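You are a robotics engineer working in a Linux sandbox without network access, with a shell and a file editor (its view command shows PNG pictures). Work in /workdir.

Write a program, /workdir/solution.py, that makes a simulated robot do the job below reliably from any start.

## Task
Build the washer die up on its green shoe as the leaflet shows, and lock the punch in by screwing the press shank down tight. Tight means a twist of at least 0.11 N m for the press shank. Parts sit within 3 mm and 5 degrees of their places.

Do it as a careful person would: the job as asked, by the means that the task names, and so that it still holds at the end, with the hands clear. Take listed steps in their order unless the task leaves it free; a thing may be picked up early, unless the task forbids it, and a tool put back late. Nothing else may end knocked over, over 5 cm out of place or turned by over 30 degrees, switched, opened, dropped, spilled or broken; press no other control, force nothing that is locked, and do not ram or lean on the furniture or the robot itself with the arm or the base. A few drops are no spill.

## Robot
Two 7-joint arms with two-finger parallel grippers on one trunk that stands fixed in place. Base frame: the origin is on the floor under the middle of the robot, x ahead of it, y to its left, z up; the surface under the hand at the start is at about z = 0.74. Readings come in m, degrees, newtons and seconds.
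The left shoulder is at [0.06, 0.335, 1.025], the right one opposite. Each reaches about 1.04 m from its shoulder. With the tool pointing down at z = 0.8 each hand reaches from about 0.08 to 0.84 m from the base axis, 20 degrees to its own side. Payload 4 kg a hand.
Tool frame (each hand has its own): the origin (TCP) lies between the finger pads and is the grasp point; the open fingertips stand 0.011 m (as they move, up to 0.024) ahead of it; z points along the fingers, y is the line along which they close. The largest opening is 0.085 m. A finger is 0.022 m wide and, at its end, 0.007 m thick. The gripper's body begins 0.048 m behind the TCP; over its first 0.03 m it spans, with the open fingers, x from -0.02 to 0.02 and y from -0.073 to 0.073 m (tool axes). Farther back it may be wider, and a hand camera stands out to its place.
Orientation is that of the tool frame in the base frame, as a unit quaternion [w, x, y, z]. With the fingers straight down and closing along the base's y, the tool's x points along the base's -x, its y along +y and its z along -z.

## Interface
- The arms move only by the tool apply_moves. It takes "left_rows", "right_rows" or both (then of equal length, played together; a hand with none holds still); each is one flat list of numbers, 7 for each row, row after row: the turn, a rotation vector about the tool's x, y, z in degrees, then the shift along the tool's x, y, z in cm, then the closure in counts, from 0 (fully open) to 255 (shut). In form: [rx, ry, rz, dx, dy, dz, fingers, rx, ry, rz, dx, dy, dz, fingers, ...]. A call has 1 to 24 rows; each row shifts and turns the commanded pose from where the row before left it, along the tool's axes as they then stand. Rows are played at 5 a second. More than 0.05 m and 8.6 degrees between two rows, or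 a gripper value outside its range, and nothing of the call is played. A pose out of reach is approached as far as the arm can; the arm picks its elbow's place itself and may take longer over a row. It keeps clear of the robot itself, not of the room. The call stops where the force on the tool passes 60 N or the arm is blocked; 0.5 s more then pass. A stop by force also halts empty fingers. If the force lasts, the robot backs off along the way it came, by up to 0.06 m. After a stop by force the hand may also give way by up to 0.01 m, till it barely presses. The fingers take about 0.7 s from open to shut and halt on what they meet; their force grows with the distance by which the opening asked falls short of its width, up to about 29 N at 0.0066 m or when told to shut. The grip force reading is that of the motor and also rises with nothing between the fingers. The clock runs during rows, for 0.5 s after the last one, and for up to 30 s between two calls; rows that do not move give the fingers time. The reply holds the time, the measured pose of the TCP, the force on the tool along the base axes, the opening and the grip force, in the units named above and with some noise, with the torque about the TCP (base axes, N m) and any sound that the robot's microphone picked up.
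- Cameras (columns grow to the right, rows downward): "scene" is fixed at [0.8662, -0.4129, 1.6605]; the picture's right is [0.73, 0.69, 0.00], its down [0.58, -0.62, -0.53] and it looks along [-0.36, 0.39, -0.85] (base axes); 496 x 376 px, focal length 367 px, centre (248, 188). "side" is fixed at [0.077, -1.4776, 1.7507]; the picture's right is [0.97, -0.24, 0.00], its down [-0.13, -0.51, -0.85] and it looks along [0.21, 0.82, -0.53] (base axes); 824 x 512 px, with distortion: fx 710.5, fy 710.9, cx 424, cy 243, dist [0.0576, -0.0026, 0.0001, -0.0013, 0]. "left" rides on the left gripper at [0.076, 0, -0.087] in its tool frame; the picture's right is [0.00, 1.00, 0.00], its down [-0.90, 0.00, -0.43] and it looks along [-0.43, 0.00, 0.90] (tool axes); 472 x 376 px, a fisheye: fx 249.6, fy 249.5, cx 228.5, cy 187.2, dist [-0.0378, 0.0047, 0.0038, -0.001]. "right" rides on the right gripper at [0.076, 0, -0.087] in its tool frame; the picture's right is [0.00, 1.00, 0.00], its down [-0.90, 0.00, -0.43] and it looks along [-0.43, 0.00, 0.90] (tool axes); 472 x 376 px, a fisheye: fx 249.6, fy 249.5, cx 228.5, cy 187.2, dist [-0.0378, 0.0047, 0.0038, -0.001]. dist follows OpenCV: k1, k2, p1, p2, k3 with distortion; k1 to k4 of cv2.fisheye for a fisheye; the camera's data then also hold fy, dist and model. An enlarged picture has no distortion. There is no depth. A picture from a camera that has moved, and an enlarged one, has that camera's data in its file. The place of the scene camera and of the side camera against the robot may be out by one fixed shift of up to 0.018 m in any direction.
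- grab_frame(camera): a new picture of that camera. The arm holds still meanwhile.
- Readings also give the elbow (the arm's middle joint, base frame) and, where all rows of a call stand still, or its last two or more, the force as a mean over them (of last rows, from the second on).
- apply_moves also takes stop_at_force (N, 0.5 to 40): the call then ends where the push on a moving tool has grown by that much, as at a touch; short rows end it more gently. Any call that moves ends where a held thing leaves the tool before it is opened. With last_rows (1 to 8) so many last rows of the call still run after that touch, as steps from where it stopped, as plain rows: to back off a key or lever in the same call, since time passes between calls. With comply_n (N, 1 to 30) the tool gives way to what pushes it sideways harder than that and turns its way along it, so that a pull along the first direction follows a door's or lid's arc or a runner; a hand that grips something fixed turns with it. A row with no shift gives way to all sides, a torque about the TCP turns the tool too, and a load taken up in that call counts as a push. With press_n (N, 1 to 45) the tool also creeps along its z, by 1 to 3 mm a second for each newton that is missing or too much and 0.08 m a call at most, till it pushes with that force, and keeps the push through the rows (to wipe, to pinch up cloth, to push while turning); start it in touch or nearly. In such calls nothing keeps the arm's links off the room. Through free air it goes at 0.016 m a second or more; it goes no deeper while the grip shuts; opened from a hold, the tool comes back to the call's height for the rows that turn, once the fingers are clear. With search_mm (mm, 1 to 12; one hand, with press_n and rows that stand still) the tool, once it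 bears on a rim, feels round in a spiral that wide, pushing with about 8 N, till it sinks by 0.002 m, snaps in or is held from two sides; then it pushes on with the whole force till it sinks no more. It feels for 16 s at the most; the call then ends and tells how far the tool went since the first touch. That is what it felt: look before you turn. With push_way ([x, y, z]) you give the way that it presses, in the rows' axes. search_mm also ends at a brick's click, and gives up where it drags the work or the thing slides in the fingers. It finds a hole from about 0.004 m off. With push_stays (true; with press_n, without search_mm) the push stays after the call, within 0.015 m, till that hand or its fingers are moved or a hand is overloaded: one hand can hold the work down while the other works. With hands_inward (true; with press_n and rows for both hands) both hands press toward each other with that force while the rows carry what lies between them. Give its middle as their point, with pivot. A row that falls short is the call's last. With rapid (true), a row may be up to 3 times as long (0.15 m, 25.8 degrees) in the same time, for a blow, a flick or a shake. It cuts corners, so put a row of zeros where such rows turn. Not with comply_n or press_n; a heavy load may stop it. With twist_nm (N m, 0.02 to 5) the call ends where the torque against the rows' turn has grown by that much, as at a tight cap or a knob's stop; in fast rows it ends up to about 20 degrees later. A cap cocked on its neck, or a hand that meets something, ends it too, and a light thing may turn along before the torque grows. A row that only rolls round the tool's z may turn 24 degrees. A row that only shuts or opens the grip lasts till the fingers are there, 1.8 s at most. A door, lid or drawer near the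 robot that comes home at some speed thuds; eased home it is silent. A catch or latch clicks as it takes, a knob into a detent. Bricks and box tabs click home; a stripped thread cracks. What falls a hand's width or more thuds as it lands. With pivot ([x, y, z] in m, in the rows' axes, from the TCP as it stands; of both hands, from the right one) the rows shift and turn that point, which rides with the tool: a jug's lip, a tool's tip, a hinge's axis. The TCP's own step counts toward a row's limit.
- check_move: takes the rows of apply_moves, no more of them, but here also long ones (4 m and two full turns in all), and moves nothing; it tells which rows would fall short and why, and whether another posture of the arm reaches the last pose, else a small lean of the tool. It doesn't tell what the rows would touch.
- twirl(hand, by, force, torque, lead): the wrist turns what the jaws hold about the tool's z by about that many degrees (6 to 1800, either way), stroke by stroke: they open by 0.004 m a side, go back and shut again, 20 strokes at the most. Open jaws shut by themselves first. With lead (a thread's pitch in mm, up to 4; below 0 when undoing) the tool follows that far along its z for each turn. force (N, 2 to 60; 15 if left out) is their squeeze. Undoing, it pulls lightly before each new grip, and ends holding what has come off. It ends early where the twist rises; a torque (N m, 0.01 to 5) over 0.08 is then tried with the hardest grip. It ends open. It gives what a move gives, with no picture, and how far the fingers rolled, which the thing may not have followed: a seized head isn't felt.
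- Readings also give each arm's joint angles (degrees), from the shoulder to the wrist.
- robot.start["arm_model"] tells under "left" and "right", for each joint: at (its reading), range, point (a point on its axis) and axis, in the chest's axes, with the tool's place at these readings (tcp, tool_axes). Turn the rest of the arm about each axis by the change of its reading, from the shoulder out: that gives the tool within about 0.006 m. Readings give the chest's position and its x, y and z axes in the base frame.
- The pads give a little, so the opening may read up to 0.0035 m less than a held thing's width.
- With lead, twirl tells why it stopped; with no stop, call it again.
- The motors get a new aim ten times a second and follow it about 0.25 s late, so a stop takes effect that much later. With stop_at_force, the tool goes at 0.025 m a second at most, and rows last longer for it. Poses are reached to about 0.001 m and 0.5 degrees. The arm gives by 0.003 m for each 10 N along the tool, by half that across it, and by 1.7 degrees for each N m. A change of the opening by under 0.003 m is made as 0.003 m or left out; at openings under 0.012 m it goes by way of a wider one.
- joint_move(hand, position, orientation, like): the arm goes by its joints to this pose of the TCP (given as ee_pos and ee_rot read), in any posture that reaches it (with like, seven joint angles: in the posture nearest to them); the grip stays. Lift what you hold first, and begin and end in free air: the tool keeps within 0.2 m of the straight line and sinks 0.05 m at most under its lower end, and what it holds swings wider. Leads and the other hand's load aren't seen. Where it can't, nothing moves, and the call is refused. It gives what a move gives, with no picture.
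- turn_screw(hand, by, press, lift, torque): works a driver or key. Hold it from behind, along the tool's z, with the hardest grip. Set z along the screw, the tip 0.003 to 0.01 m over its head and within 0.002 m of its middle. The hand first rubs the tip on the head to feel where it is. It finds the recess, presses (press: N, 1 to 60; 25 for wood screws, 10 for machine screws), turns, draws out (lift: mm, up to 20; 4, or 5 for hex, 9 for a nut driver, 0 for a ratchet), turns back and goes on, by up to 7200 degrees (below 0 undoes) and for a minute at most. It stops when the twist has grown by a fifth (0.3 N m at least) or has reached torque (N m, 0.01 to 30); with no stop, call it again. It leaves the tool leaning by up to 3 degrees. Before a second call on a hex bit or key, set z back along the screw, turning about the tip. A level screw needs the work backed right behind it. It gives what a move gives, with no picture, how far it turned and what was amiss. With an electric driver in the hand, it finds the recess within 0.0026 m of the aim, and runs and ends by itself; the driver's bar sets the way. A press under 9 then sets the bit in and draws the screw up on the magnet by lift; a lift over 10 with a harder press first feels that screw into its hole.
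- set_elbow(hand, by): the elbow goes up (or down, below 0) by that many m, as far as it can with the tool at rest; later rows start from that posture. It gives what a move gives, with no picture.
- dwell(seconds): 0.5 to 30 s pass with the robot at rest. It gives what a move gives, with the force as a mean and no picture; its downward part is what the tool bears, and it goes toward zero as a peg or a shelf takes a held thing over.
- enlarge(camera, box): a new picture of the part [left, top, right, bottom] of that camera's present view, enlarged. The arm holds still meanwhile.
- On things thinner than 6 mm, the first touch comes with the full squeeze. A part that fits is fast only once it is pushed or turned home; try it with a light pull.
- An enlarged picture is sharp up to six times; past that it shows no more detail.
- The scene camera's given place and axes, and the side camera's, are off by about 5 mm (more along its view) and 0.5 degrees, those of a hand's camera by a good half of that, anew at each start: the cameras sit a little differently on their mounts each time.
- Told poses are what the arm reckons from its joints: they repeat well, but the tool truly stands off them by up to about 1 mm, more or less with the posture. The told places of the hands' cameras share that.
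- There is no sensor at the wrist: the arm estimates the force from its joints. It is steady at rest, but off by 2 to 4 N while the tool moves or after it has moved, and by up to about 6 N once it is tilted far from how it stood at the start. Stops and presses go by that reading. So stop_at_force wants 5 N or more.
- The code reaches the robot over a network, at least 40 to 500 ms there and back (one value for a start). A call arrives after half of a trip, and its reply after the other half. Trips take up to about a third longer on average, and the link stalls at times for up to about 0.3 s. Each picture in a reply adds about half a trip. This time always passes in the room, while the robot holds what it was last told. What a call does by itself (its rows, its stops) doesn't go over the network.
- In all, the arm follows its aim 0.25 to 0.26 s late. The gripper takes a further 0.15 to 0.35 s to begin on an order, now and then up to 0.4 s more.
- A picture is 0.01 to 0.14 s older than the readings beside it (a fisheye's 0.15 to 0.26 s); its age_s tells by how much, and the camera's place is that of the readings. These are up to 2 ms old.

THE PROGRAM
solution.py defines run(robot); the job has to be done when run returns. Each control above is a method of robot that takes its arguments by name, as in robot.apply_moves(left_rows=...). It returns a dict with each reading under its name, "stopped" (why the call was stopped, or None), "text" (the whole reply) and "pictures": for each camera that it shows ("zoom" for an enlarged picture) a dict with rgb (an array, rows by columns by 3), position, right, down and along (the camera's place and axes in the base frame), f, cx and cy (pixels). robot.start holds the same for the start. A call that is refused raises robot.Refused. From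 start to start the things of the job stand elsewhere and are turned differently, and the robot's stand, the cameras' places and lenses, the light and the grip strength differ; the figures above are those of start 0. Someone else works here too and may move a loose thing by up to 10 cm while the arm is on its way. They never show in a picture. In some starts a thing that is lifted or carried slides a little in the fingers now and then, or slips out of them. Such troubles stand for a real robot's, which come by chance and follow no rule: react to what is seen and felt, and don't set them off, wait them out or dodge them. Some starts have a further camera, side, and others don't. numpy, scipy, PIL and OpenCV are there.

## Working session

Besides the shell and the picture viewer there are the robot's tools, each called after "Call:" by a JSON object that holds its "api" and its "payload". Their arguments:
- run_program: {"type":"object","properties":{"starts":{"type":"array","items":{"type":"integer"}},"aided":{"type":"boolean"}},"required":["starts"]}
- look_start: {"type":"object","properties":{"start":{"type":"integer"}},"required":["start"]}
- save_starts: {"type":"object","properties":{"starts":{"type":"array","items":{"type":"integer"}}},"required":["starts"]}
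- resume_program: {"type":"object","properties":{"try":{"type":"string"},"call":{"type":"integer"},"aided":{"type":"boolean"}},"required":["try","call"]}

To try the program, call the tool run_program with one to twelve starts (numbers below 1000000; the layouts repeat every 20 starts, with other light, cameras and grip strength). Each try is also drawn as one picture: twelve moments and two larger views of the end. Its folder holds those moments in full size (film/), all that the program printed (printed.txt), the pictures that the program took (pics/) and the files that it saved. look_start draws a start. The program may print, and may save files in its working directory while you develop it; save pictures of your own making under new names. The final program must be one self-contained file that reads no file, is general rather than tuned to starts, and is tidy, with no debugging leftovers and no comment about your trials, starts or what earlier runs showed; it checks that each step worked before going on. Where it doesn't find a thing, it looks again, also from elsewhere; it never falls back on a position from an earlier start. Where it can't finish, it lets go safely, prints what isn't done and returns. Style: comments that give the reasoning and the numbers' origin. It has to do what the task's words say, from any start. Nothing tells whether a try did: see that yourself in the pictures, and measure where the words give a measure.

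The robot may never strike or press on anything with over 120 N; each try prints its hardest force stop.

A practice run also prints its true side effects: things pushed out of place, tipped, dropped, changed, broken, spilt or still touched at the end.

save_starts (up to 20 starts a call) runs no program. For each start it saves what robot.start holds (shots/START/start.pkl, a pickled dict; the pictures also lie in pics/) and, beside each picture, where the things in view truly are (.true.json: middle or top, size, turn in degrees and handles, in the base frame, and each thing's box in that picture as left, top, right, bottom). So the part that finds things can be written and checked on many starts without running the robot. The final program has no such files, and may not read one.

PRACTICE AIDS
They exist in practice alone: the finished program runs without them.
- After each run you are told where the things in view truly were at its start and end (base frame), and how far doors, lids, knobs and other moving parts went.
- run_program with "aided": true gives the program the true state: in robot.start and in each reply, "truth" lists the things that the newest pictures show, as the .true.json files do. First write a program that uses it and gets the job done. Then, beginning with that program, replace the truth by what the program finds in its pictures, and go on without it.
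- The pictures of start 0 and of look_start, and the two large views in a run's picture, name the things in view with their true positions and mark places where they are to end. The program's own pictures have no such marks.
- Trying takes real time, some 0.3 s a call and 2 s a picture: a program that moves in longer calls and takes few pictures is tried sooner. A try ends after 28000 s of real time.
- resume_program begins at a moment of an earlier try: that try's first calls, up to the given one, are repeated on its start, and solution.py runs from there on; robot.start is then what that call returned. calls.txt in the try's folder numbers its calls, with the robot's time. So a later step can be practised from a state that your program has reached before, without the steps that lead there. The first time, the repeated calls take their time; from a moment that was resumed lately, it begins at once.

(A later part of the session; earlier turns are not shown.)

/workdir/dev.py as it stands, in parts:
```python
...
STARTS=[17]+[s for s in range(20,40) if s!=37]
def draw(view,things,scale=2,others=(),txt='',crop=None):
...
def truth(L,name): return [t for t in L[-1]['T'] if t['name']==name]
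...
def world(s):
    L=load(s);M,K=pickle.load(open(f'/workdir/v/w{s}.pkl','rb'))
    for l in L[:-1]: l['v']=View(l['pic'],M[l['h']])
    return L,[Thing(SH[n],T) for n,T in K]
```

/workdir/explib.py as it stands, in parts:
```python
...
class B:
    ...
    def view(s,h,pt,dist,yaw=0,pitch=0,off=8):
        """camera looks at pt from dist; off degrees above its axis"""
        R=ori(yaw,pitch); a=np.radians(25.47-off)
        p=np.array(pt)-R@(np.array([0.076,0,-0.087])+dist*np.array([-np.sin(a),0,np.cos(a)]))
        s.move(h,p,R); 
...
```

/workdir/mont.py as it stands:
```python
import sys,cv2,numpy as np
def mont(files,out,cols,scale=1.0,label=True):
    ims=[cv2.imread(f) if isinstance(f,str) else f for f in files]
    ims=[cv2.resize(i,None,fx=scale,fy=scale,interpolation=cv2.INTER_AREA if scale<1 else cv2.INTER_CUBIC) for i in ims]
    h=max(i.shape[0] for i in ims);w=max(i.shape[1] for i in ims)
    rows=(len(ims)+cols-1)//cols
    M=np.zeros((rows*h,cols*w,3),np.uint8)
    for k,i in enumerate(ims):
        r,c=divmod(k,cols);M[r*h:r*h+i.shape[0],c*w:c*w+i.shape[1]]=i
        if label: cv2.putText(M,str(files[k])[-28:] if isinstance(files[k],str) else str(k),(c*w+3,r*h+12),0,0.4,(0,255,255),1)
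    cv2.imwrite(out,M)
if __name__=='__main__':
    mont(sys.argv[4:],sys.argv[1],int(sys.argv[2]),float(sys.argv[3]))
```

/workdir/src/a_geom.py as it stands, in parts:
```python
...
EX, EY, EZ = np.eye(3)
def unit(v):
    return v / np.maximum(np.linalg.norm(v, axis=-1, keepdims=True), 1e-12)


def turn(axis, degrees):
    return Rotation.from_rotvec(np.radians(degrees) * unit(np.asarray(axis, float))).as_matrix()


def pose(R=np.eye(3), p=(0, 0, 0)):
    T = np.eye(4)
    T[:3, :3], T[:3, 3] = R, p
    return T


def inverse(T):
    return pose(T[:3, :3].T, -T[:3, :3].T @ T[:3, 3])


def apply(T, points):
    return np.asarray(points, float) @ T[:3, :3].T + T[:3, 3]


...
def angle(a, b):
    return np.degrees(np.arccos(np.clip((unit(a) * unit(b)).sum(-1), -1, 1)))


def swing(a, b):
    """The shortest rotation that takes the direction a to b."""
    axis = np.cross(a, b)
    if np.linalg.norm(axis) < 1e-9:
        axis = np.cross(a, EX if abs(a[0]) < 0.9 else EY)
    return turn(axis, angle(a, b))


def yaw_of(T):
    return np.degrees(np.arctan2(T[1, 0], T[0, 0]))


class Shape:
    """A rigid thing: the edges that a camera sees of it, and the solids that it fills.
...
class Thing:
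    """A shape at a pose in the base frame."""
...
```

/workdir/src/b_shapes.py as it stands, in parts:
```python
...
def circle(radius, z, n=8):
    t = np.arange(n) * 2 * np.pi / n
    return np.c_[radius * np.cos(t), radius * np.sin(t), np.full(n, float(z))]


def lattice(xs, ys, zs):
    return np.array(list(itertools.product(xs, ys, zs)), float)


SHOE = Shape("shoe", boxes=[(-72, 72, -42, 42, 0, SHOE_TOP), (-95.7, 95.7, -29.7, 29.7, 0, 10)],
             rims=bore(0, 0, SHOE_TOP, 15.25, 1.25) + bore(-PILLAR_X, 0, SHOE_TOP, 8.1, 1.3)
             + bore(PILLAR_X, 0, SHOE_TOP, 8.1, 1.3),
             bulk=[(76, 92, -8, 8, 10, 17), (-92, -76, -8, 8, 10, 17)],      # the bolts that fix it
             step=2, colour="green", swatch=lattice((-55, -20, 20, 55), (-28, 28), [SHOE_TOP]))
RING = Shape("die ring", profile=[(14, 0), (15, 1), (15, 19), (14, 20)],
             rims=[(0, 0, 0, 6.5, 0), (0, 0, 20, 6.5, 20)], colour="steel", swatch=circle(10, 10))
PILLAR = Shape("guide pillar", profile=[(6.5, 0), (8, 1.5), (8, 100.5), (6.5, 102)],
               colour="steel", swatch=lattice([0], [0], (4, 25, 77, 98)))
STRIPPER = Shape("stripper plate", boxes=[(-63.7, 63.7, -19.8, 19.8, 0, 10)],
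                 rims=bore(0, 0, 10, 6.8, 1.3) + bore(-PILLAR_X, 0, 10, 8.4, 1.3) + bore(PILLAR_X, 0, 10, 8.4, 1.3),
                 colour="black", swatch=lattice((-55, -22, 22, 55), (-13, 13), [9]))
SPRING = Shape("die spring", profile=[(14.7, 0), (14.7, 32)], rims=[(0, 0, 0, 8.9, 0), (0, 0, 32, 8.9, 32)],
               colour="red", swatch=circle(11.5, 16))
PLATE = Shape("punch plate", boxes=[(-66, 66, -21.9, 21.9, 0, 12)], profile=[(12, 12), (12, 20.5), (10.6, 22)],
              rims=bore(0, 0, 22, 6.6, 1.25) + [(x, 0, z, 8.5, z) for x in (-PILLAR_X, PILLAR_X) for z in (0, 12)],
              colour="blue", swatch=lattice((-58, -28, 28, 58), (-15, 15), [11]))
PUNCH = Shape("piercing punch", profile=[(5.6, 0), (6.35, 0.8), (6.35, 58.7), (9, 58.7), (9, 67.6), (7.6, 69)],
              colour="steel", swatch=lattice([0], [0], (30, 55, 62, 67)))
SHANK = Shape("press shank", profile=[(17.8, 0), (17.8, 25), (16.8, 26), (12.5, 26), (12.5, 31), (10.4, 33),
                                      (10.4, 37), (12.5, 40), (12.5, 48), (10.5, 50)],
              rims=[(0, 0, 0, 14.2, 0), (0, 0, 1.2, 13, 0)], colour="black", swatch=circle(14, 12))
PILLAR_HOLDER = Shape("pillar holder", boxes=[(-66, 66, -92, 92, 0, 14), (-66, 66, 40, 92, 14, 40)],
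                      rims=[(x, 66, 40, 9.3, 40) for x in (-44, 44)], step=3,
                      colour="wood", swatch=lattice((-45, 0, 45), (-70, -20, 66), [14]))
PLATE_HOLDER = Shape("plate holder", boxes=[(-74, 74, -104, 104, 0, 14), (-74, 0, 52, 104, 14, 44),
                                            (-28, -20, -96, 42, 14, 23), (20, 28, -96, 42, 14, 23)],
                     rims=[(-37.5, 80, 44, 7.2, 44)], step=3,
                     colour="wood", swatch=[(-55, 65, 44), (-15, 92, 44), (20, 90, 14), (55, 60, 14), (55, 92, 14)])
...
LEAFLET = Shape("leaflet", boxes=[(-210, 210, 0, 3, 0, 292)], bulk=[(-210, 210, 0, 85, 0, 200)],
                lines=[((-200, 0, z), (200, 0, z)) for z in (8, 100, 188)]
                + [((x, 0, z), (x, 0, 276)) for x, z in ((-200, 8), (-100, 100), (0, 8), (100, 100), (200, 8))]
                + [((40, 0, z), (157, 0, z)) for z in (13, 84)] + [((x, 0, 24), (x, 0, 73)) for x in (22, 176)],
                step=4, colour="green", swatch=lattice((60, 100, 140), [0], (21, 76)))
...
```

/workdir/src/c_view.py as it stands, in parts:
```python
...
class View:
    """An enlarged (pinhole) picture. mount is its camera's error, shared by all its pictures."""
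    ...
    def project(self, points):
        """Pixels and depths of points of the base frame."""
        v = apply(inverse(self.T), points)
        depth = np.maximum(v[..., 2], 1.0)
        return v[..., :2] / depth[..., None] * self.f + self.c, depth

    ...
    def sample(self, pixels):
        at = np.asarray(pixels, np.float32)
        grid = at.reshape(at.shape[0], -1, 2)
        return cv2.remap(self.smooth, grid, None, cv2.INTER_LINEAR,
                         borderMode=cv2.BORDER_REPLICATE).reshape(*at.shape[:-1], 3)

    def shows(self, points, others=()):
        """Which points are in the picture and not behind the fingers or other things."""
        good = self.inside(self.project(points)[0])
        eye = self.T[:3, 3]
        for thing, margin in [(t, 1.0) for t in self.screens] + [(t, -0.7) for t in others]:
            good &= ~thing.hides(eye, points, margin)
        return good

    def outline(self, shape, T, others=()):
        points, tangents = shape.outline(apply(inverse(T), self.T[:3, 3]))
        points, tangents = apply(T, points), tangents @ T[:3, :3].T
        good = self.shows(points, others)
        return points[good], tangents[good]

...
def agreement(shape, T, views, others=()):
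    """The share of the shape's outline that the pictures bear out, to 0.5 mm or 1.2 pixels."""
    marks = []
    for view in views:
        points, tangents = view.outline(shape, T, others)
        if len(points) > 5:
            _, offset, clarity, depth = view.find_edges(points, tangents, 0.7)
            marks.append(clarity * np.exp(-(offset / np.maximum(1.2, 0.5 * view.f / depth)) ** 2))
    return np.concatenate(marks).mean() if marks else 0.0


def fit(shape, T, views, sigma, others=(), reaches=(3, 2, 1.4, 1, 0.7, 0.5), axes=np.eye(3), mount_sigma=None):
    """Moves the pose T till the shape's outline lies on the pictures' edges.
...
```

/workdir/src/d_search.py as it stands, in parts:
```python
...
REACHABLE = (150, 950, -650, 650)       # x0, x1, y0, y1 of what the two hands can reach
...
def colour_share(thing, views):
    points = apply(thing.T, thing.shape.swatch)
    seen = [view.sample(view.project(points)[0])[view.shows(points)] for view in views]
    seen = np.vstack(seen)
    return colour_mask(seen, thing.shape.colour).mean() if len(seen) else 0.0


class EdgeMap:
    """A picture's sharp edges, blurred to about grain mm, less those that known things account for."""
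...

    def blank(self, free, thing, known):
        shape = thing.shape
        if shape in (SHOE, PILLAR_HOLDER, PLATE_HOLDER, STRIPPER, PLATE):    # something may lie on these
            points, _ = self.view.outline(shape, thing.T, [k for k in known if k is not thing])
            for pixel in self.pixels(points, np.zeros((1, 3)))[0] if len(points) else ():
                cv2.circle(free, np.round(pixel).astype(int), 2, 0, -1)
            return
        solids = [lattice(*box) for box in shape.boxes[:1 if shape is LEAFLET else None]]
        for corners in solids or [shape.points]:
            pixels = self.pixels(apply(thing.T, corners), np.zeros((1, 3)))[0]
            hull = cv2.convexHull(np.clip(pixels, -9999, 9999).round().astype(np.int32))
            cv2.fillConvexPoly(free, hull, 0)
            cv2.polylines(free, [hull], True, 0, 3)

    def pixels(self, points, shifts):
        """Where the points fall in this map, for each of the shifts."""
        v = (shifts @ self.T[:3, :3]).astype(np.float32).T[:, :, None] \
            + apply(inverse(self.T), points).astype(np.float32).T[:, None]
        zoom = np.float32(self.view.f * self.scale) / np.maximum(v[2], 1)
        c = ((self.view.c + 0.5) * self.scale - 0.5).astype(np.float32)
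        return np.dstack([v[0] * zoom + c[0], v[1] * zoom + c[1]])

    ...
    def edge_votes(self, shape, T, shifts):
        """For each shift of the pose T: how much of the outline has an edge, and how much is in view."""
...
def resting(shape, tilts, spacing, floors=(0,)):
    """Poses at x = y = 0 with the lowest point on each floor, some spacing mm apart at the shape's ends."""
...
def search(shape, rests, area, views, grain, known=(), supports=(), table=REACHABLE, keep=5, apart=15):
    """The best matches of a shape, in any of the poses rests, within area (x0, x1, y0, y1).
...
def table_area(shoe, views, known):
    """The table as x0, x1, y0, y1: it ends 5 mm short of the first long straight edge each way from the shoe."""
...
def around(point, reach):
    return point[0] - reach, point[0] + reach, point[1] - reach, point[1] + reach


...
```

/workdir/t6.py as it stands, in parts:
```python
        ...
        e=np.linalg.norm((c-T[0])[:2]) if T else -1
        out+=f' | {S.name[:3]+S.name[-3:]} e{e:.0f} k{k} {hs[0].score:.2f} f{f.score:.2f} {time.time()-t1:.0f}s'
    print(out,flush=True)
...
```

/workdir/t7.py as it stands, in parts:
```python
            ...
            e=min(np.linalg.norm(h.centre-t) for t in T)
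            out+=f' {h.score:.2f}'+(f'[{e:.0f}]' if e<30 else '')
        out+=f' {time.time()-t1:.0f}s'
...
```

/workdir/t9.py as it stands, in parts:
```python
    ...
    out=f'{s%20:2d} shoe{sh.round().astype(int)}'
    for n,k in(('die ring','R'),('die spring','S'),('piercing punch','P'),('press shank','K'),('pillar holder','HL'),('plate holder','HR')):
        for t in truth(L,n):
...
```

View /workdir/v/a.png

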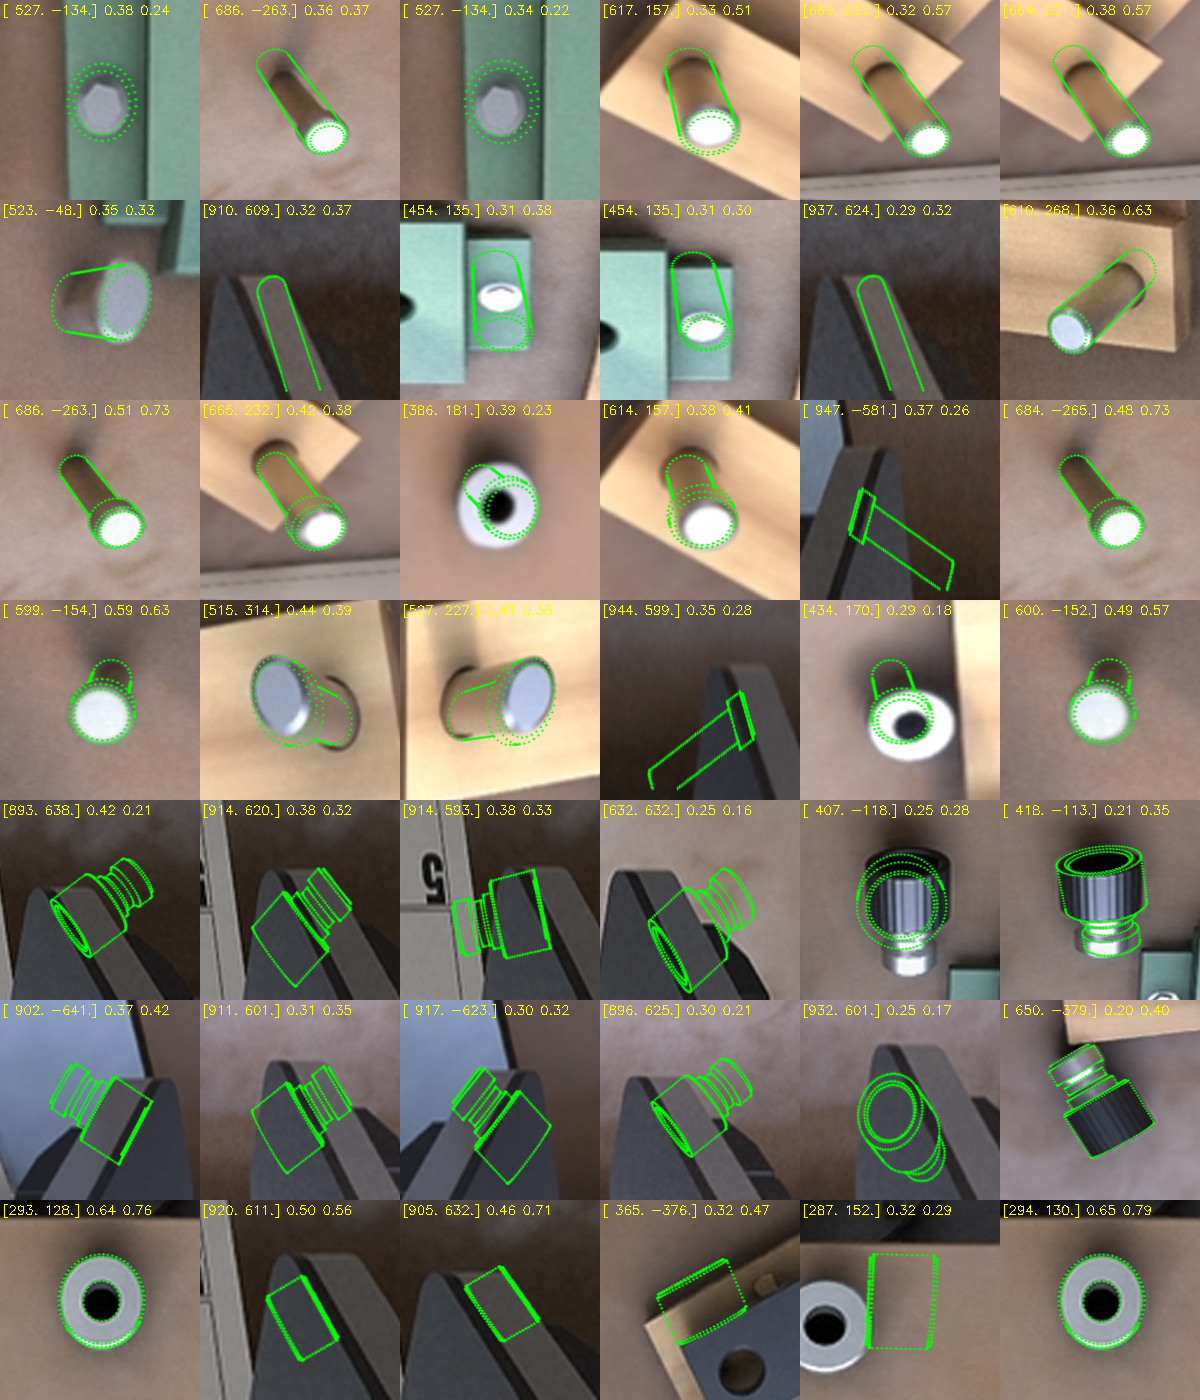

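```bash
cd /workdir && cat > src/e_arm.py <<'E'
# ---------------------------------------------------------------- the arms

DOWN = np.diag([-1.0, 1.0, -1.0])       # fingers down, hand camera on the robot's side
UPPER_ARM, FOREARM, HAND = 420.8, 314.4, 309.5      # from arm_model: shoulder, elbow, wrist, TCP
OPEN = 85.0

# Boxes round the hand in the tool's axes, measured in pictures: palm, barrel, plug, camera, its module, wrist.
PALM = (-20, 20, -73, 73, -95, -48)
HAND_BODY = Shape("hand", step=20, boxes=[PALM, (-38, 38, -43, 43, -260, -95), (-54, -31, -15, 15, -120, -82),
                                          (37, 97, -14, 14, -125, -83), (33, 76, -46, 46, -167, -137),
                                          (-48, 48, -55, 55, -360, -260)])


def fingertip(gap):
    """How far the fingertips stand ahead of the TCP: the fingers swing on links of 57 mm."""
    return 24.2 - 57.15 + np.sqrt(57.15 ** 2 - (gap / 2 - 5.2) ** 2)


@functools.lru_cache(None)
def fingers(gap):
    """Both fingers (pad, back, knuckle, outer link) at a gap, and the palm."""
    g, t = gap / 2, fingertip(gap)
    one = [(-11, 11, g, g + 7.5, t - 38, t), (-9, 9, g + 7, g + 13, t - 38, t - 6),
           (-19.5, 19.5, g, g + 20, t - 52, t - 37), (-14, 14, g + 14, g + 32, t - 60, t - 38)]
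    return Shape("fingers", step=20, boxes=one + [(*b[:2], -b[3], -b[2], *b[4:]) for b in one] + [PALM])


def facing(yaw=0.0, pitch=0.0):
    """Fingers down, then pitched about the closing line (above 0 raises the camera), then yawed."""
    return turn(EZ, yaw) @ DOWN @ turn(EY, pitch)


def yaw_and_lean(R):
    """Splits a tool's orientation into a yaw and a lean (a rotation vector) from fingers down."""
    upright = swing(R[:, 2], -EZ) @ R
    return yaw_of(upright @ DOWN), Rotation.from_matrix(upright.T @ R).as_rotvec()


def ramp(value, easy, limit):
    """A cost that is nil up to easy, grows to 4 at limit and is infinite past it."""
    t = np.maximum((value - easy) / (limit - easy), 0)
    return np.where(t > 1, np.inf, 4 * t ** 2)


class Arm:
    """One arm with its gripper and its camera. Both arms share one dict of readings."""

    def __init__(self, robot, side, readings):
        self.robot, self.side, self.readings = robot, side, readings
        self.sign = 1 if side == "left" else -1
        self.shoulder = 1000 * np.add(readings["chest position"], readings["arm_model"][side]["point"][1])
        self.easy_joints = self.joints
        self.home = pose(facing(30 * self.sign), [380, 430 * self.sign, 1070])
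        self.closure = 0
        self.mount = np.zeros(6)
        self.lens = readings["pictures"][side]
        self.camera = inverse(self.T) @ View(self.lens, self.mount).told
        self.aim = self.T       # the commanded pose, from which rows count
        self.shoe = None        # where the shoe stands by this arm's own reckoning
        self.held = None        # the part in the fingers, with its pose in the tool's frame
        self.barred = []        # poses that proved to be out of reach or blocked

    def call(self, control, **arguments):
        reply = getattr(self.robot, control)(**arguments)
        self.readings.update(reply)
        return reply

    @property
    def T(self):
        w, x, y, z = self.readings[self.side + "_ee_rot"]
        position = 1000 * np.array(self.readings[self.side + "_ee_pos"])
        return pose(Rotation.from_quat([x, y, z, w]).as_matrix(), position)

    @property
    def gap(self):
        return 1000 * self.readings[self.side + "_finger_gap"]

    @property
    def joints(self):
        return np.array(self.readings[self.side + "_joint angles"])

    def posture(self, T):
        """For a pose or a stack of them, roughly: the wrist's distance from the shoulder, its bend and its roll."""
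        wrist = T[..., :3, 3] - HAND * T[..., :3, 2] - self.shoulder
        far = np.linalg.norm(wrist, axis=-1, keepdims=True)
        along, way = (far ** 2 + UPPER_ARM ** 2 - FOREARM ** 2) / (2 * far), wrist / far
        up = unit(EZ + [0, 0.8 * self.sign, 0])     # the arm holds its elbow up and outward
        out = np.sqrt(np.maximum(UPPER_ARM ** 2 - along ** 2, 0))
        elbow = along * way + out * unit(up - (way @ up)[..., None] * way)
        forearm = np.einsum("...i,...ij->...j", unit(wrist - elbow), T[..., :3, :3])
        return far[..., 0], angle(forearm, EZ), np.degrees(np.arctan2(-forearm[..., 1], forearm[..., 0]))

    def strain(self, T):
        """How awkward each of a stack of poses is; infinite where the arm is unlikely to get there.

        The arm is 735 mm to the wrist, which bends by 117 and rolls by 175 degrees, and flips when straight.
        """
        far, bend, roll = self.posture(T)
        cost = ramp(far, 640, 724) + ramp(far, 380, 270) + ramp(bend, 60, 25) + ramp(bend, 95, 114)
        cost += ramp(np.abs(roll), 110, 168) + ramp(angle(T[:, :3, 2], -EZ), 0, 82)
        for bar in self.barred:
            close = np.linalg.norm(T[:, :3, 3] - bar[:3, 3], axis=1) < 12
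            cost[close & (np.linalg.norm(T[:, :3, :3] - bar[:3, :3], axis=(1, 2)) < 0.4)] = np.inf
        return cost

    def route(self, stations, stride=40.0, sweep=8.0):
        """Poses from the present one through the stations, at most stride mm and sweep degrees apart.

        The hand yaws the long way round where the short one would pass the wrist's end stop.
        """
        poses, roll = [self.aim], self.sign * self.joints[6]
        for B in stations:
            A = poses[-1]
            (yaw_a, lean_a), (yaw_b, lean_b) = yaw_and_lean(A[:3, :3]), yaw_and_lean(B[:3, :3])

            def at(t, by):
                lean = Rotation.from_rotvec(lean_a + t * (lean_b - lean_a)).as_matrix()
                return pose(facing(yaw_a + t * by) @ lean, A[:3, 3] + t * (B[:3, 3] - A[:3, 3]))

            by = (yaw_b - yaw_a + 180) % 360 - 180
            rolls = self.posture(np.array([at(t, by) for t in np.linspace(0, 1, 7)]))[2]
            rolls = np.unwrap(np.r_[roll, rolls], period=360)
            roll = rolls[-1]
            if abs(roll) > 185 and abs(roll - rolls[1]) > 5:
                by, roll = by + 360 * np.sign(roll), roll - 360 * np.sign(roll)
            degrees = np.hypot(by, np.degrees(np.linalg.norm(lean_b - lean_a)))
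            far = np.linalg.norm(B[:3, 3] - A[:3, 3])
            n = int(np.ceil(max(far / stride, degrees / sweep) - 0.01))
            poses += [at((k + 1) / n, by) for k in range(n)]
        return poses

    def rows(self, poses):
        steps = [inverse(A) @ B for A, B in zip(poses, poses[1:])]
        return [float(x) for S in steps
                for x in (*Rotation.from_matrix(S[:3, :3]).as_rotvec(degrees=True), *S[:3, 3] / 10, self.closure)]

    def play(self, poses, **options):
        """Moves through poses (the first is the present one); gives the reason if that was cut short."""
        for k in range(0, len(poses) - 1, 24):
            leg = poses[k:k + 25]
            reply = self.call("apply_moves", **{self.side + "_rows": self.rows(leg)}, **options)
            miss = inverse(leg[-1]) @ self.T
            short = np.linalg.norm(miss[:3, 3]) > 5 or Rotation.from_matrix(miss[:3, :3]).magnitude() > np.radians(3)
            self.aim = self.T if reply["stopped"] or short or "press_n" in options else leg[-1]
            if reply["stopped"] or short:
                return reply["stopped"] or "the arm fell short"

    def go(self, *stations, stride=40.0, **options):
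        return self.play(self.route(stations, stride), **options)

    def can_reach(self, *stations):
        rows = self.rows(self.route(stations, 400.0, 90.0))
        return not rows or "every row is in reach" in self.robot.check_move(**{self.side + "_rows": rows})["text"]

    def set_gap(self, gap):
        # Measured: the gap falls by 0.334 mm a count.
        self.closure = int(np.clip(round((OPEN - gap) / 0.334), 0, 255))
        self.play([self.aim] * 2)

    def enlarge(self, box):
        # The picture is up to 0.26 s older than its pose, and the arm creeps on for about as long.
        self.call("dwell", seconds=0.6)
        picture = self.robot.enlarge(camera=self.side, box=[int(x) for x in box])["pictures"]["zoom"]
        return View(picture, self.mount, [Thing(fingers(round(self.gap)), self.T)])

    def look(self, points, margin):
        """An enlarged picture of the part of the camera's view that holds the points, and margin mm more."""
        v = apply(inverse(self.T @ self.camera), points)
        theta = np.arccos(unit(v)[:, 2])
        f, centre = self.lens["f"], [self.lens["cx"], self.lens["cy"]]
        pixels = unit(v[:, :2]) * (f * theta * (1 + self.lens["dist"][0] * theta ** 2))[:, None] + centre
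        size = np.array(self.lens["rgb"].shape[1::-1])
        # A box under 100 pixels shows hardly more detail; one over 240 is too wide for a flat picture.
        half = np.clip(np.ptp(pixels, axis=0).max() / 2 + margin * f / np.linalg.norm(v, axis=1).mean(), 50, 120)
        middle = np.clip((pixels.min(0) + pixels.max(0)) / 2, half, size - half)
        return self.enlarge(np.r_[middle - half, middle + half])
E
python3 - <<'E'
def sub(f,a,b,n=1):
    s=open(f).read(); assert s.count(a)>=1,(f,a); open(f,'w').write(s.replace(a,b,n))
sub('/workdir/src/c_view.py','''    marks = []
''','''    marks = [np.zeros(30)]      # so that a glimpse of a few points proves nothing
''')
sub('/workdir/src/c_view.py',"np.concatenate(marks).mean() if marks else 0.0","np.concatenate(marks).mean()")
s=open('/workdir/src/d_search.py').read()
a=s.index("    def blank(");b=s.index("    def pixels(")
s=s[:a]+'''    def blank(self, free, thing, known):
        shape = thing.shape
        solids = [lattice(*box) for box in shape.boxes[:1 if shape is LEAFLET else None]] or [shape.points]
        if shape in FLAT_TOPPED:        # something may lie on these, so only their own edges go
            points, _ = self.view.outline(shape, thing.T, [k for k in known if k is not thing])
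            for pixel in self.pixels(points, np.zeros((1, 3)))[0] if len(points) else ():
                cv2.circle(free, np.round(pixel).astype(int), 2, 0, -1)
            solids = solids[2:] if shape is SHOE else []
        for corners in solids:
            pixels = self.pixels(apply(thing.T, corners), np.zeros((1, 3)))[0]
            hull = cv2.convexHull(np.clip(pixels, -9999, 9999).round().astype(np.int32))
            cv2.fillConvexPoly(free, hull, 0)
            cv2.polylines(free, [hull], True, 0, 3)

'''+s[b:]
open('/workdir/src/d_search.py','w').write(s)
s=open('/workdir/src/b_shapes.py').read()
s=s.rstrip('\n')+"\nFLAT_TOPPED = (SHOE, PILLAR_HOLDER, PLATE_HOLDER, STRIPPER, PLATE)\n"
open('/workdir/src/b_shapes.py','w').write(s)
s=open('/workdir/dev.py').read()
s=s.replace("for l in L[:-1]: l['v']=View(l['pic'],M[l['h']])","for l in L[:-1]: l['v']=mkview(l,M)")
s+="\ndef mkview(l,M): return View(l['pic'],M[l['h']],[Thing(fingers(round(l['gap']*1000)),pose(l['pose'][1],l['pose'][0]*1000))])\n"
open('/workdir/dev.py','w').write(s)
E
cat > t11.py <<'E'
from dev import *
for s in map(int,sys.argv[1:]) if len(sys.argv)>1 else STARTS:
    L,K=world(s);V=[l['v'] for l in L if l['tag']=='survey'];out=f'{s}:'
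    A=table_area(K[0],V,K);out+=f' {(np.array(A)-np.repeat(K[0].T[:2,3],2)).round().astype(int)}'
    sup=K[:5];t1=time.time()
    for S,tilts,fl,n in((SPRING,[0,90],[0],2),(PILLAR,[0,90],[-30,0],2),(RING,[0,40,90],[0],1),(PUNCH,[0,87,180],[-30,0],1),(SHANK,[0,103,180],[0],1)):
        hs=search(S,resting(S,tilts[:1],5,fl)+resting(S,tilts[1:],5),A,V,3,K,sup,A,keep=12,apart=10)
        fs=sorted([fit(S,h.T,V,[4,4,3,8,8,8],K,reaches=(2.5,2,1.5)) for h in hs],key=lambda f:-f.score)
        hs=[]
        for f in fs:
            if all(np.linalg.norm(f.centre-h.centre)>20 for h in hs): hs.append(f)
        T=[np.array(t['centre'])*1000 for t in truth(L,S.name)]
        out+=f' | {S.name[-5:]}'
        for h in hs[:n+1]:
            e=min(np.linalg.norm(h.centre-t) for t in T)
            out+=f' {h.score*100:.0f}'+(f'[{e:.0f}]' if e<30 else '')
        K=K+hs[:n]
    print(out,f'{time.time()-t1:.0f}s',flush=True)
E
export OMP_NUM_THREADS=1; (python3 t11.py 17 20 21 22 23 24 25 26 27 28 > v/o1 2>&1 & python3 t11.py 29 30 31 32 33 34 35 36 38 39 > v/o2 2>&1; wait); cat v/o1 v/o2
```

```text
17: [-203  375 -553  550] | pring 66[1] 55[1] | illar 56[1] 45[2] 41 |  ring 61[1] 29 | punch 63[2] 36 | shank 43[1] 33s
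20: [-203  424 -600  700] | pring 76[0] 72[1] | illar 51[2] 50[29] 47[1] |  ring 59[1] 32 | punch 67[1] 39[30] | shank 50[1] 49s
21: [-201  374 -701  599] | pring 67[3] 58[3] | illar 53[3] 51[3] 32 |  ring 64 60[3] | punch 59[2] 33 | shank 45 45 37s
22: [-203  205 -550  750] | pring 71[0] 69[0] | illar 58[2] 56[2] 46[29] |  ring 60[2] 26 | punch 68[3] 34[30] | shank 46[2] 34s
23: [-203  507 -600  700] | pring 76[2] 64[2] | illar 57[3] 54[2] 45 |  ring 67[2] 20 | punch 59[2] 25 | shank 34[2] 15 27s
24: [-201  231 -651  649] | pring 75[1] 71[1] | illar 59[1] 46[3] 45[28] |  ring 64[1] 34 | punch 56[1] 24 | shank 50[1] 18[21] 30s
25: [-203  503 -553  650] | pring 72[2] 58[1] | illar 48[1] 46[3] 40 |  ring 60[2] 36 | punch 55[3] 26 | shank 38[3] 17[20] 28s
26: [-203  209 -553  600] | pring 73[2] 69[2] | illar 52[3] 48[2] 41[29] |  ring 55[1] 21 | punch 65[1] 36 | shank 27[16] 17 28s
27: [-203  501 -553  651] | pring 79[2] 78[1] | illar 61[2] 57[2] 46[27] |  ring 64[1] 32 | punch 69[2] 39 | shank 52[1] 36s
28: [-203  475 -555  599] | pring 72[3] 69[2] | illar 51[3] 43[28] 41[1] |  ring 62[3] 37 | punch 54[2] 34 | shank 38[2] 15[29] 27s
29: [-203  475 -553  650] | pring 73[2] 71[2] | illar 69 65[2] 55[2] |  ring 60[3] 43 | punch 59[1] 38 | shank 40[1] 44s
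30: [-203  475 -553  650] | pring 65[2] 57[1] | illar 49 46[2] 45[0] |  ring 42 36 | punch 50[2] 44 | shank 32[2] 42s
31: [-203  505 -553  599] | pring 71[1] 69[1] | illar 64[1] 54[28] 47[1] |  ring 59[3] 41 | punch 56[3] 43 | shank 24[10] 21[17] 26s
32: [-203  476 -551  600] | pring 66[1] 61[1] | illar 51[2] 35 34 |  ring 64[1] 35 | punch 57[1] 37 | shank 39[2] 23 46s
33: [-203  501 -551  701] | pring 50[1] 47[4] | illar 55[3] 48[1] 35 |  ring 62[0] 46 | punch 51[3] 43 | shank 35[2] 10[21] 23s
34: [-203  503 -550  750] | pring 78[2] 73[3] | illar 57[3] 51 48 |  ring 38[1] 33 | punch 59[1] 38 | shank 49[0] 13[23] 30s
35: [-203  425 -599  701] | pring 57[1] 33[10] | illar 42 41 38[8] |  ring 36 34[1] | punch 67[2] 35 | shank 36[1] 29 38s
36: [-203  425 -553  700] | pring 83[1] 68[1] | illar 58[2] 42[1] 40 |  ring 38 31 | punch 55[2] 28 | shank 23s
38: [-205  503 -553  651] | pring 69[1] 69[1] | illar 52[3] 52[2] 38 |  ring 57[2] 33 | punch 29[7] 27 | shank 43[1] 23 32s
39: [-203  424 -600  700] | pring 73[1] 67[2] | illar 51 43[3] 38 |  ring 58[2] 23 | punch 59[2] 34 | shank 45[2] 18[20] 47s
```

```bash
cd /workdir && cat > t12.py <<'E'
from dev import *
ims=[]
for s in map(int,sys.argv[2:]):
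    L,K=world(s);V=[l['v'] for l in L if l['tag']=='survey'];out=f'{s}:'
    A=table_area(K[0],V,K);sup=K[:5]
    for S,tilts,fl,n in((SPRING,[0,90],[0],2),(PILLAR,[0,90],[-30,0],2),(RING,[0,40,90],[0],1),(PUNCH,[0,87,180],[-30,0],1),(SHANK,[0,103,180],[0],1)):
        hs=search(S,resting(S,tilts[:1],5,fl)+resting(S,tilts[1:],5),A,V,3,K,sup,A,keep=12,apart=10)
        fs=sorted([fit(S,h.T,V,[4,4,3,8,8,8],K,reaches=(2.5,2,1.5)) for h in hs],key=lambda f:-f.score)
        hs=[]
        for f in fs:
            if all(np.linalg.norm(f.centre-h.centre)>20 for h in hs): hs.append(f)
        T=[np.array(t['centre'])*1000 for t in truth(L,S.name)]
        bad=[f for f in hs[:n] if min(np.linalg.norm(f.centre-t) for t in T)>12]
        if not hs: bad=[Thing(S,pose(p=T[0]-S.middle),0)]
        for f in bad:
            v=min(V,key=lambda v:np.abs(v.project(f.centre)[0]-236).max())
            im=draw(v,[f],3,K,crop=65);im=cv2.resize(im,(250,250));cv2.putText(im,f'{s} {f.centre.round()} {f.score:.2f}',(2,14),0,.42,(0,255,255));ims.append(im)
        K=K+hs[:n]
mont(ims,sys.argv[1],6,1,False)
E
export OMP_NUM_THREADS=1; (python3 t12.py v/a.png 21 29 30 32 20 > v/o1 2>&1 & python3 t12.py v/b.png 34 36 39 26 > v/o2 2>&1; wait); cat v/o1 v/o2; python3 mont.py v/c.png 1 1 v/a.png v/b.png
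```

```text
(no output)
```

View /workdir/v/c.png

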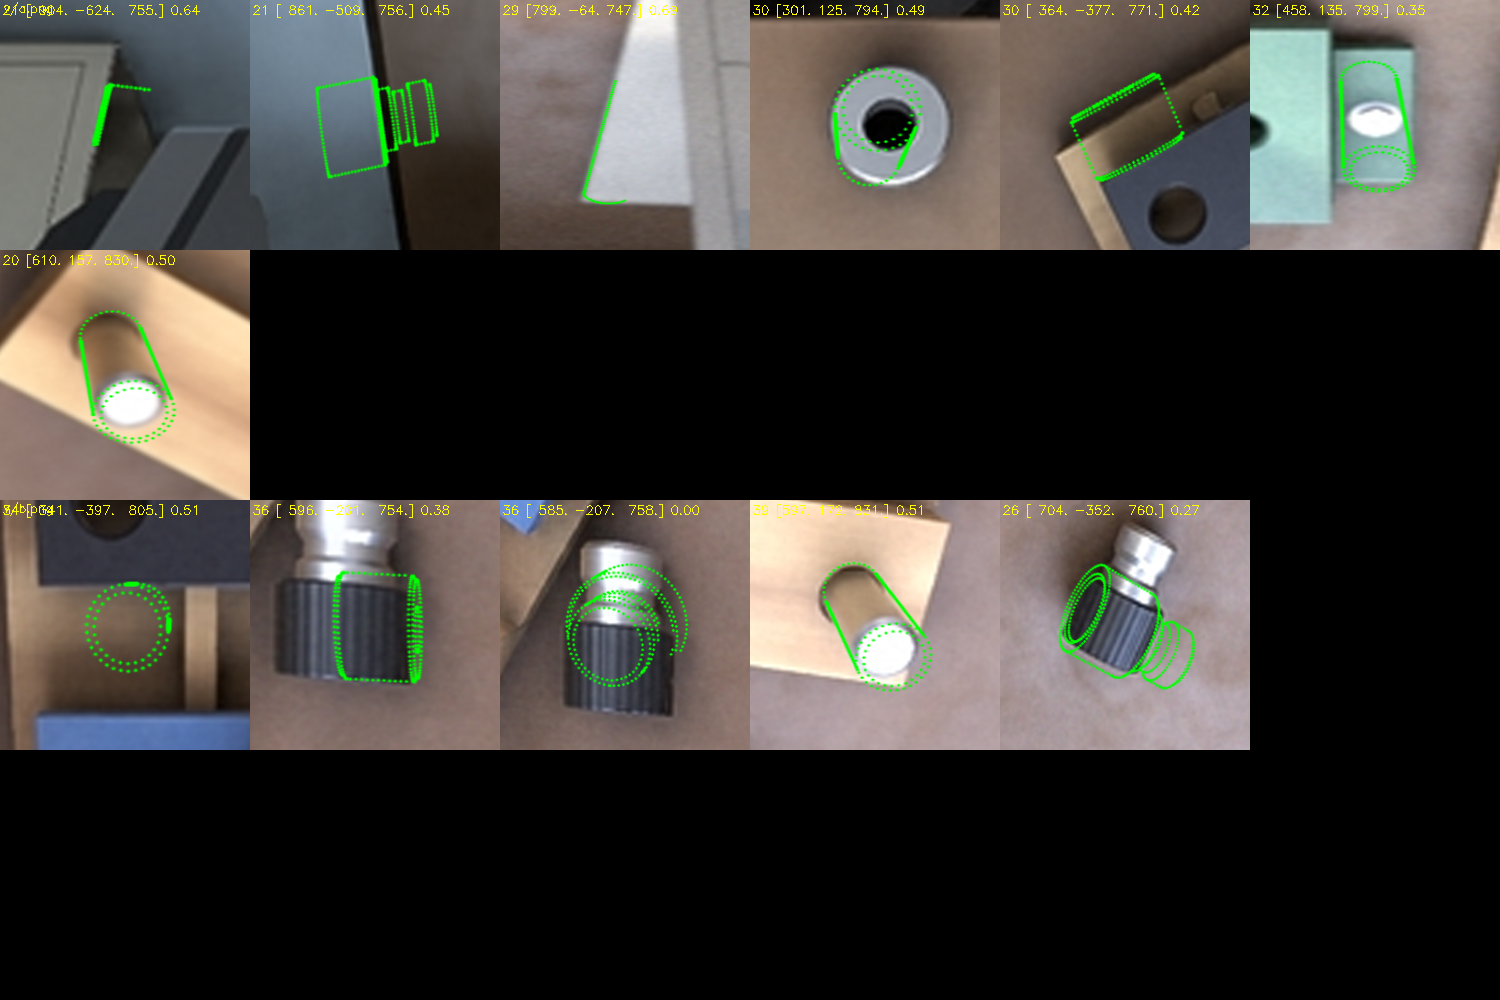

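```bash
cd /workdir && cat > t13.py <<'E'
from dev import *
for s in STARTS:
    L,K=world(s);V=[l['v'] for l in L if l['tag']=='survey']
    maps=[EdgeMap(view,3,"steel",K,np.add(REACHABLE,(-20,20,-20,20))) for view in V];ds=np.arange(100,700,2);out=f'{s}'
    for way in(-EX,EX,-EY,EY):
        line=Shape("edge",lines=[(-200*np.cross(way,EZ),200*np.cross(way,EZ))])
        e,n=sum(m.edge_votes(line,pose(p=K[0].T[:3,3]),np.outer(ds,way)) for m in maps).T;q=e/(n+.4)
        pk=[i for i in range(1,len(q)-1) if q[i]>.15 and q[i]>=q[i-1] and q[i]>q[i+1]]
        out+=' |'+' '.join(f'{ds[i]}:{q[i]*100:.0f}' for i in pk[:3])
    t=truth(L,'press shank')[0];c=np.array(t['centre'])*1000
    SHANK.colour='steel'
    hs=search(SHANK,resting(SHANK,[t['tilt']],3),around(c,3),V,3,K,K[:5],keep=8,apart=6)
    SHANK.colour='black'
    f=max((fit(SHANK,h.T,V,[4,4,3,8,8,8],K,reaches=(2.5,2,1.5)) for h in hs),key=lambda f:f.score)
    P=apply(f.T,SHANK.swatch);px=np.vstack([v.sample(v.project(P)[0])[v.shows(P)] for v in V])
    print(out,f' || {hs[0].score:.2f} {f.score:.2f} share {colour_share(f,V):.2f}',np.median(px,0).round(),px[:,1].max().round())
E
OMP_NUM_THREADS=1 python3 t13.py
```

```text
17 |208:55 390:38 |316:23 |558:30 564:28 |  || 0.22 0.43 share 0.88 [29. 27. 27.] 139.0
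20 |210:68 340:41 |218:20 226:19 |558:26 564:25 |  || 0.30 0.50 share 1.00 [36. 36. 39.] 79.0
21 |208:62 390:51 | |150:17 560:29 564:27 |  || 0.14 0.42 share 0.88 [40. 40. 41.] 176.0
22 |210:66 392:19 |216:45 |558:23 562:22 |  || 0.24 0.49 share 0.81 [50. 50. 56.] 184.0
23 |208:51 240:52 |516:42 |558:29 562:27 |  || 0.23 0.36 share 0.91 [35. 37. 40.] 146.0
24 |208:66 338:40 |238:34 |558:30 564:27 |  || 0.43 0.50 share 1.00 [28. 25. 23.] 71.0
25 |210:53 240:41 |510:41 |558:32 564:29 |  || 0.27 0.38 share 0.83 [36. 35. 38.] 149.0
26 |210:56 390:32 |214:31 388:16 396:17 |558:33 564:29 |  || 0.20 0.45 share 0.88 [69. 72. 88.] 136.0
27 |210:50 240:46 |510:45 |558:34 564:30 |  || 0.28 0.52 share 1.00 [41. 41. 44.] 70.0
28 |210:63 292:40 | |560:32 566:30 |  || 0.22 0.38 share 0.94 [41. 42. 46.] 139.0
29 |210:69 290:20 |194:22 |558:31 564:27 |  || 0.25 0.41 share 0.81 [34. 32. 35.] 142.0
30 |210:69 292:30 | |558:33 564:29 |  || 0.20 0.40 share 0.92 [45. 48. 57.] 154.0
31 |208:57 240:61 |510:32 |560:34 564:31 |  || 0.24 0.46 share 0.88 [42. 43. 50.] 128.0
32 |210:59 290:39 |246:20 |558:33 564:30 |  || 0.14 0.38 share 0.65 [53. 53. 59.] 183.0
33 |210:43 242:32 |508:42 |556:33 560:31 |  || 0.24 0.44 share 0.66 [59. 61. 69.] 213.0
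34 |210:66 242:50 |512:38 |560:19 566:21 |  || 0.27 0.50 share 0.81 [34. 34. 42.] 131.0
35 |204:25 210:45 328:18 | |558:23 564:24 |  || 0.15 0.36 share 0.94 [49. 53. 62.] 130.0
36 |210:68 342:45 | |558:31 564:28 |  || 0.18 0.36 share 0.81 [57. 57. 63.] 88.0
38 |210:65 242:46 |512:43 |558:33 564:30 |  || 0.21 0.43 share 0.94 [40. 44. 52.] 147.0
39 |210:66 340:27 |220:23 392:15 |560:28 566:26 |  || 0.23 0.44 share 1.00 [41. 42. 52.] 94.0
```

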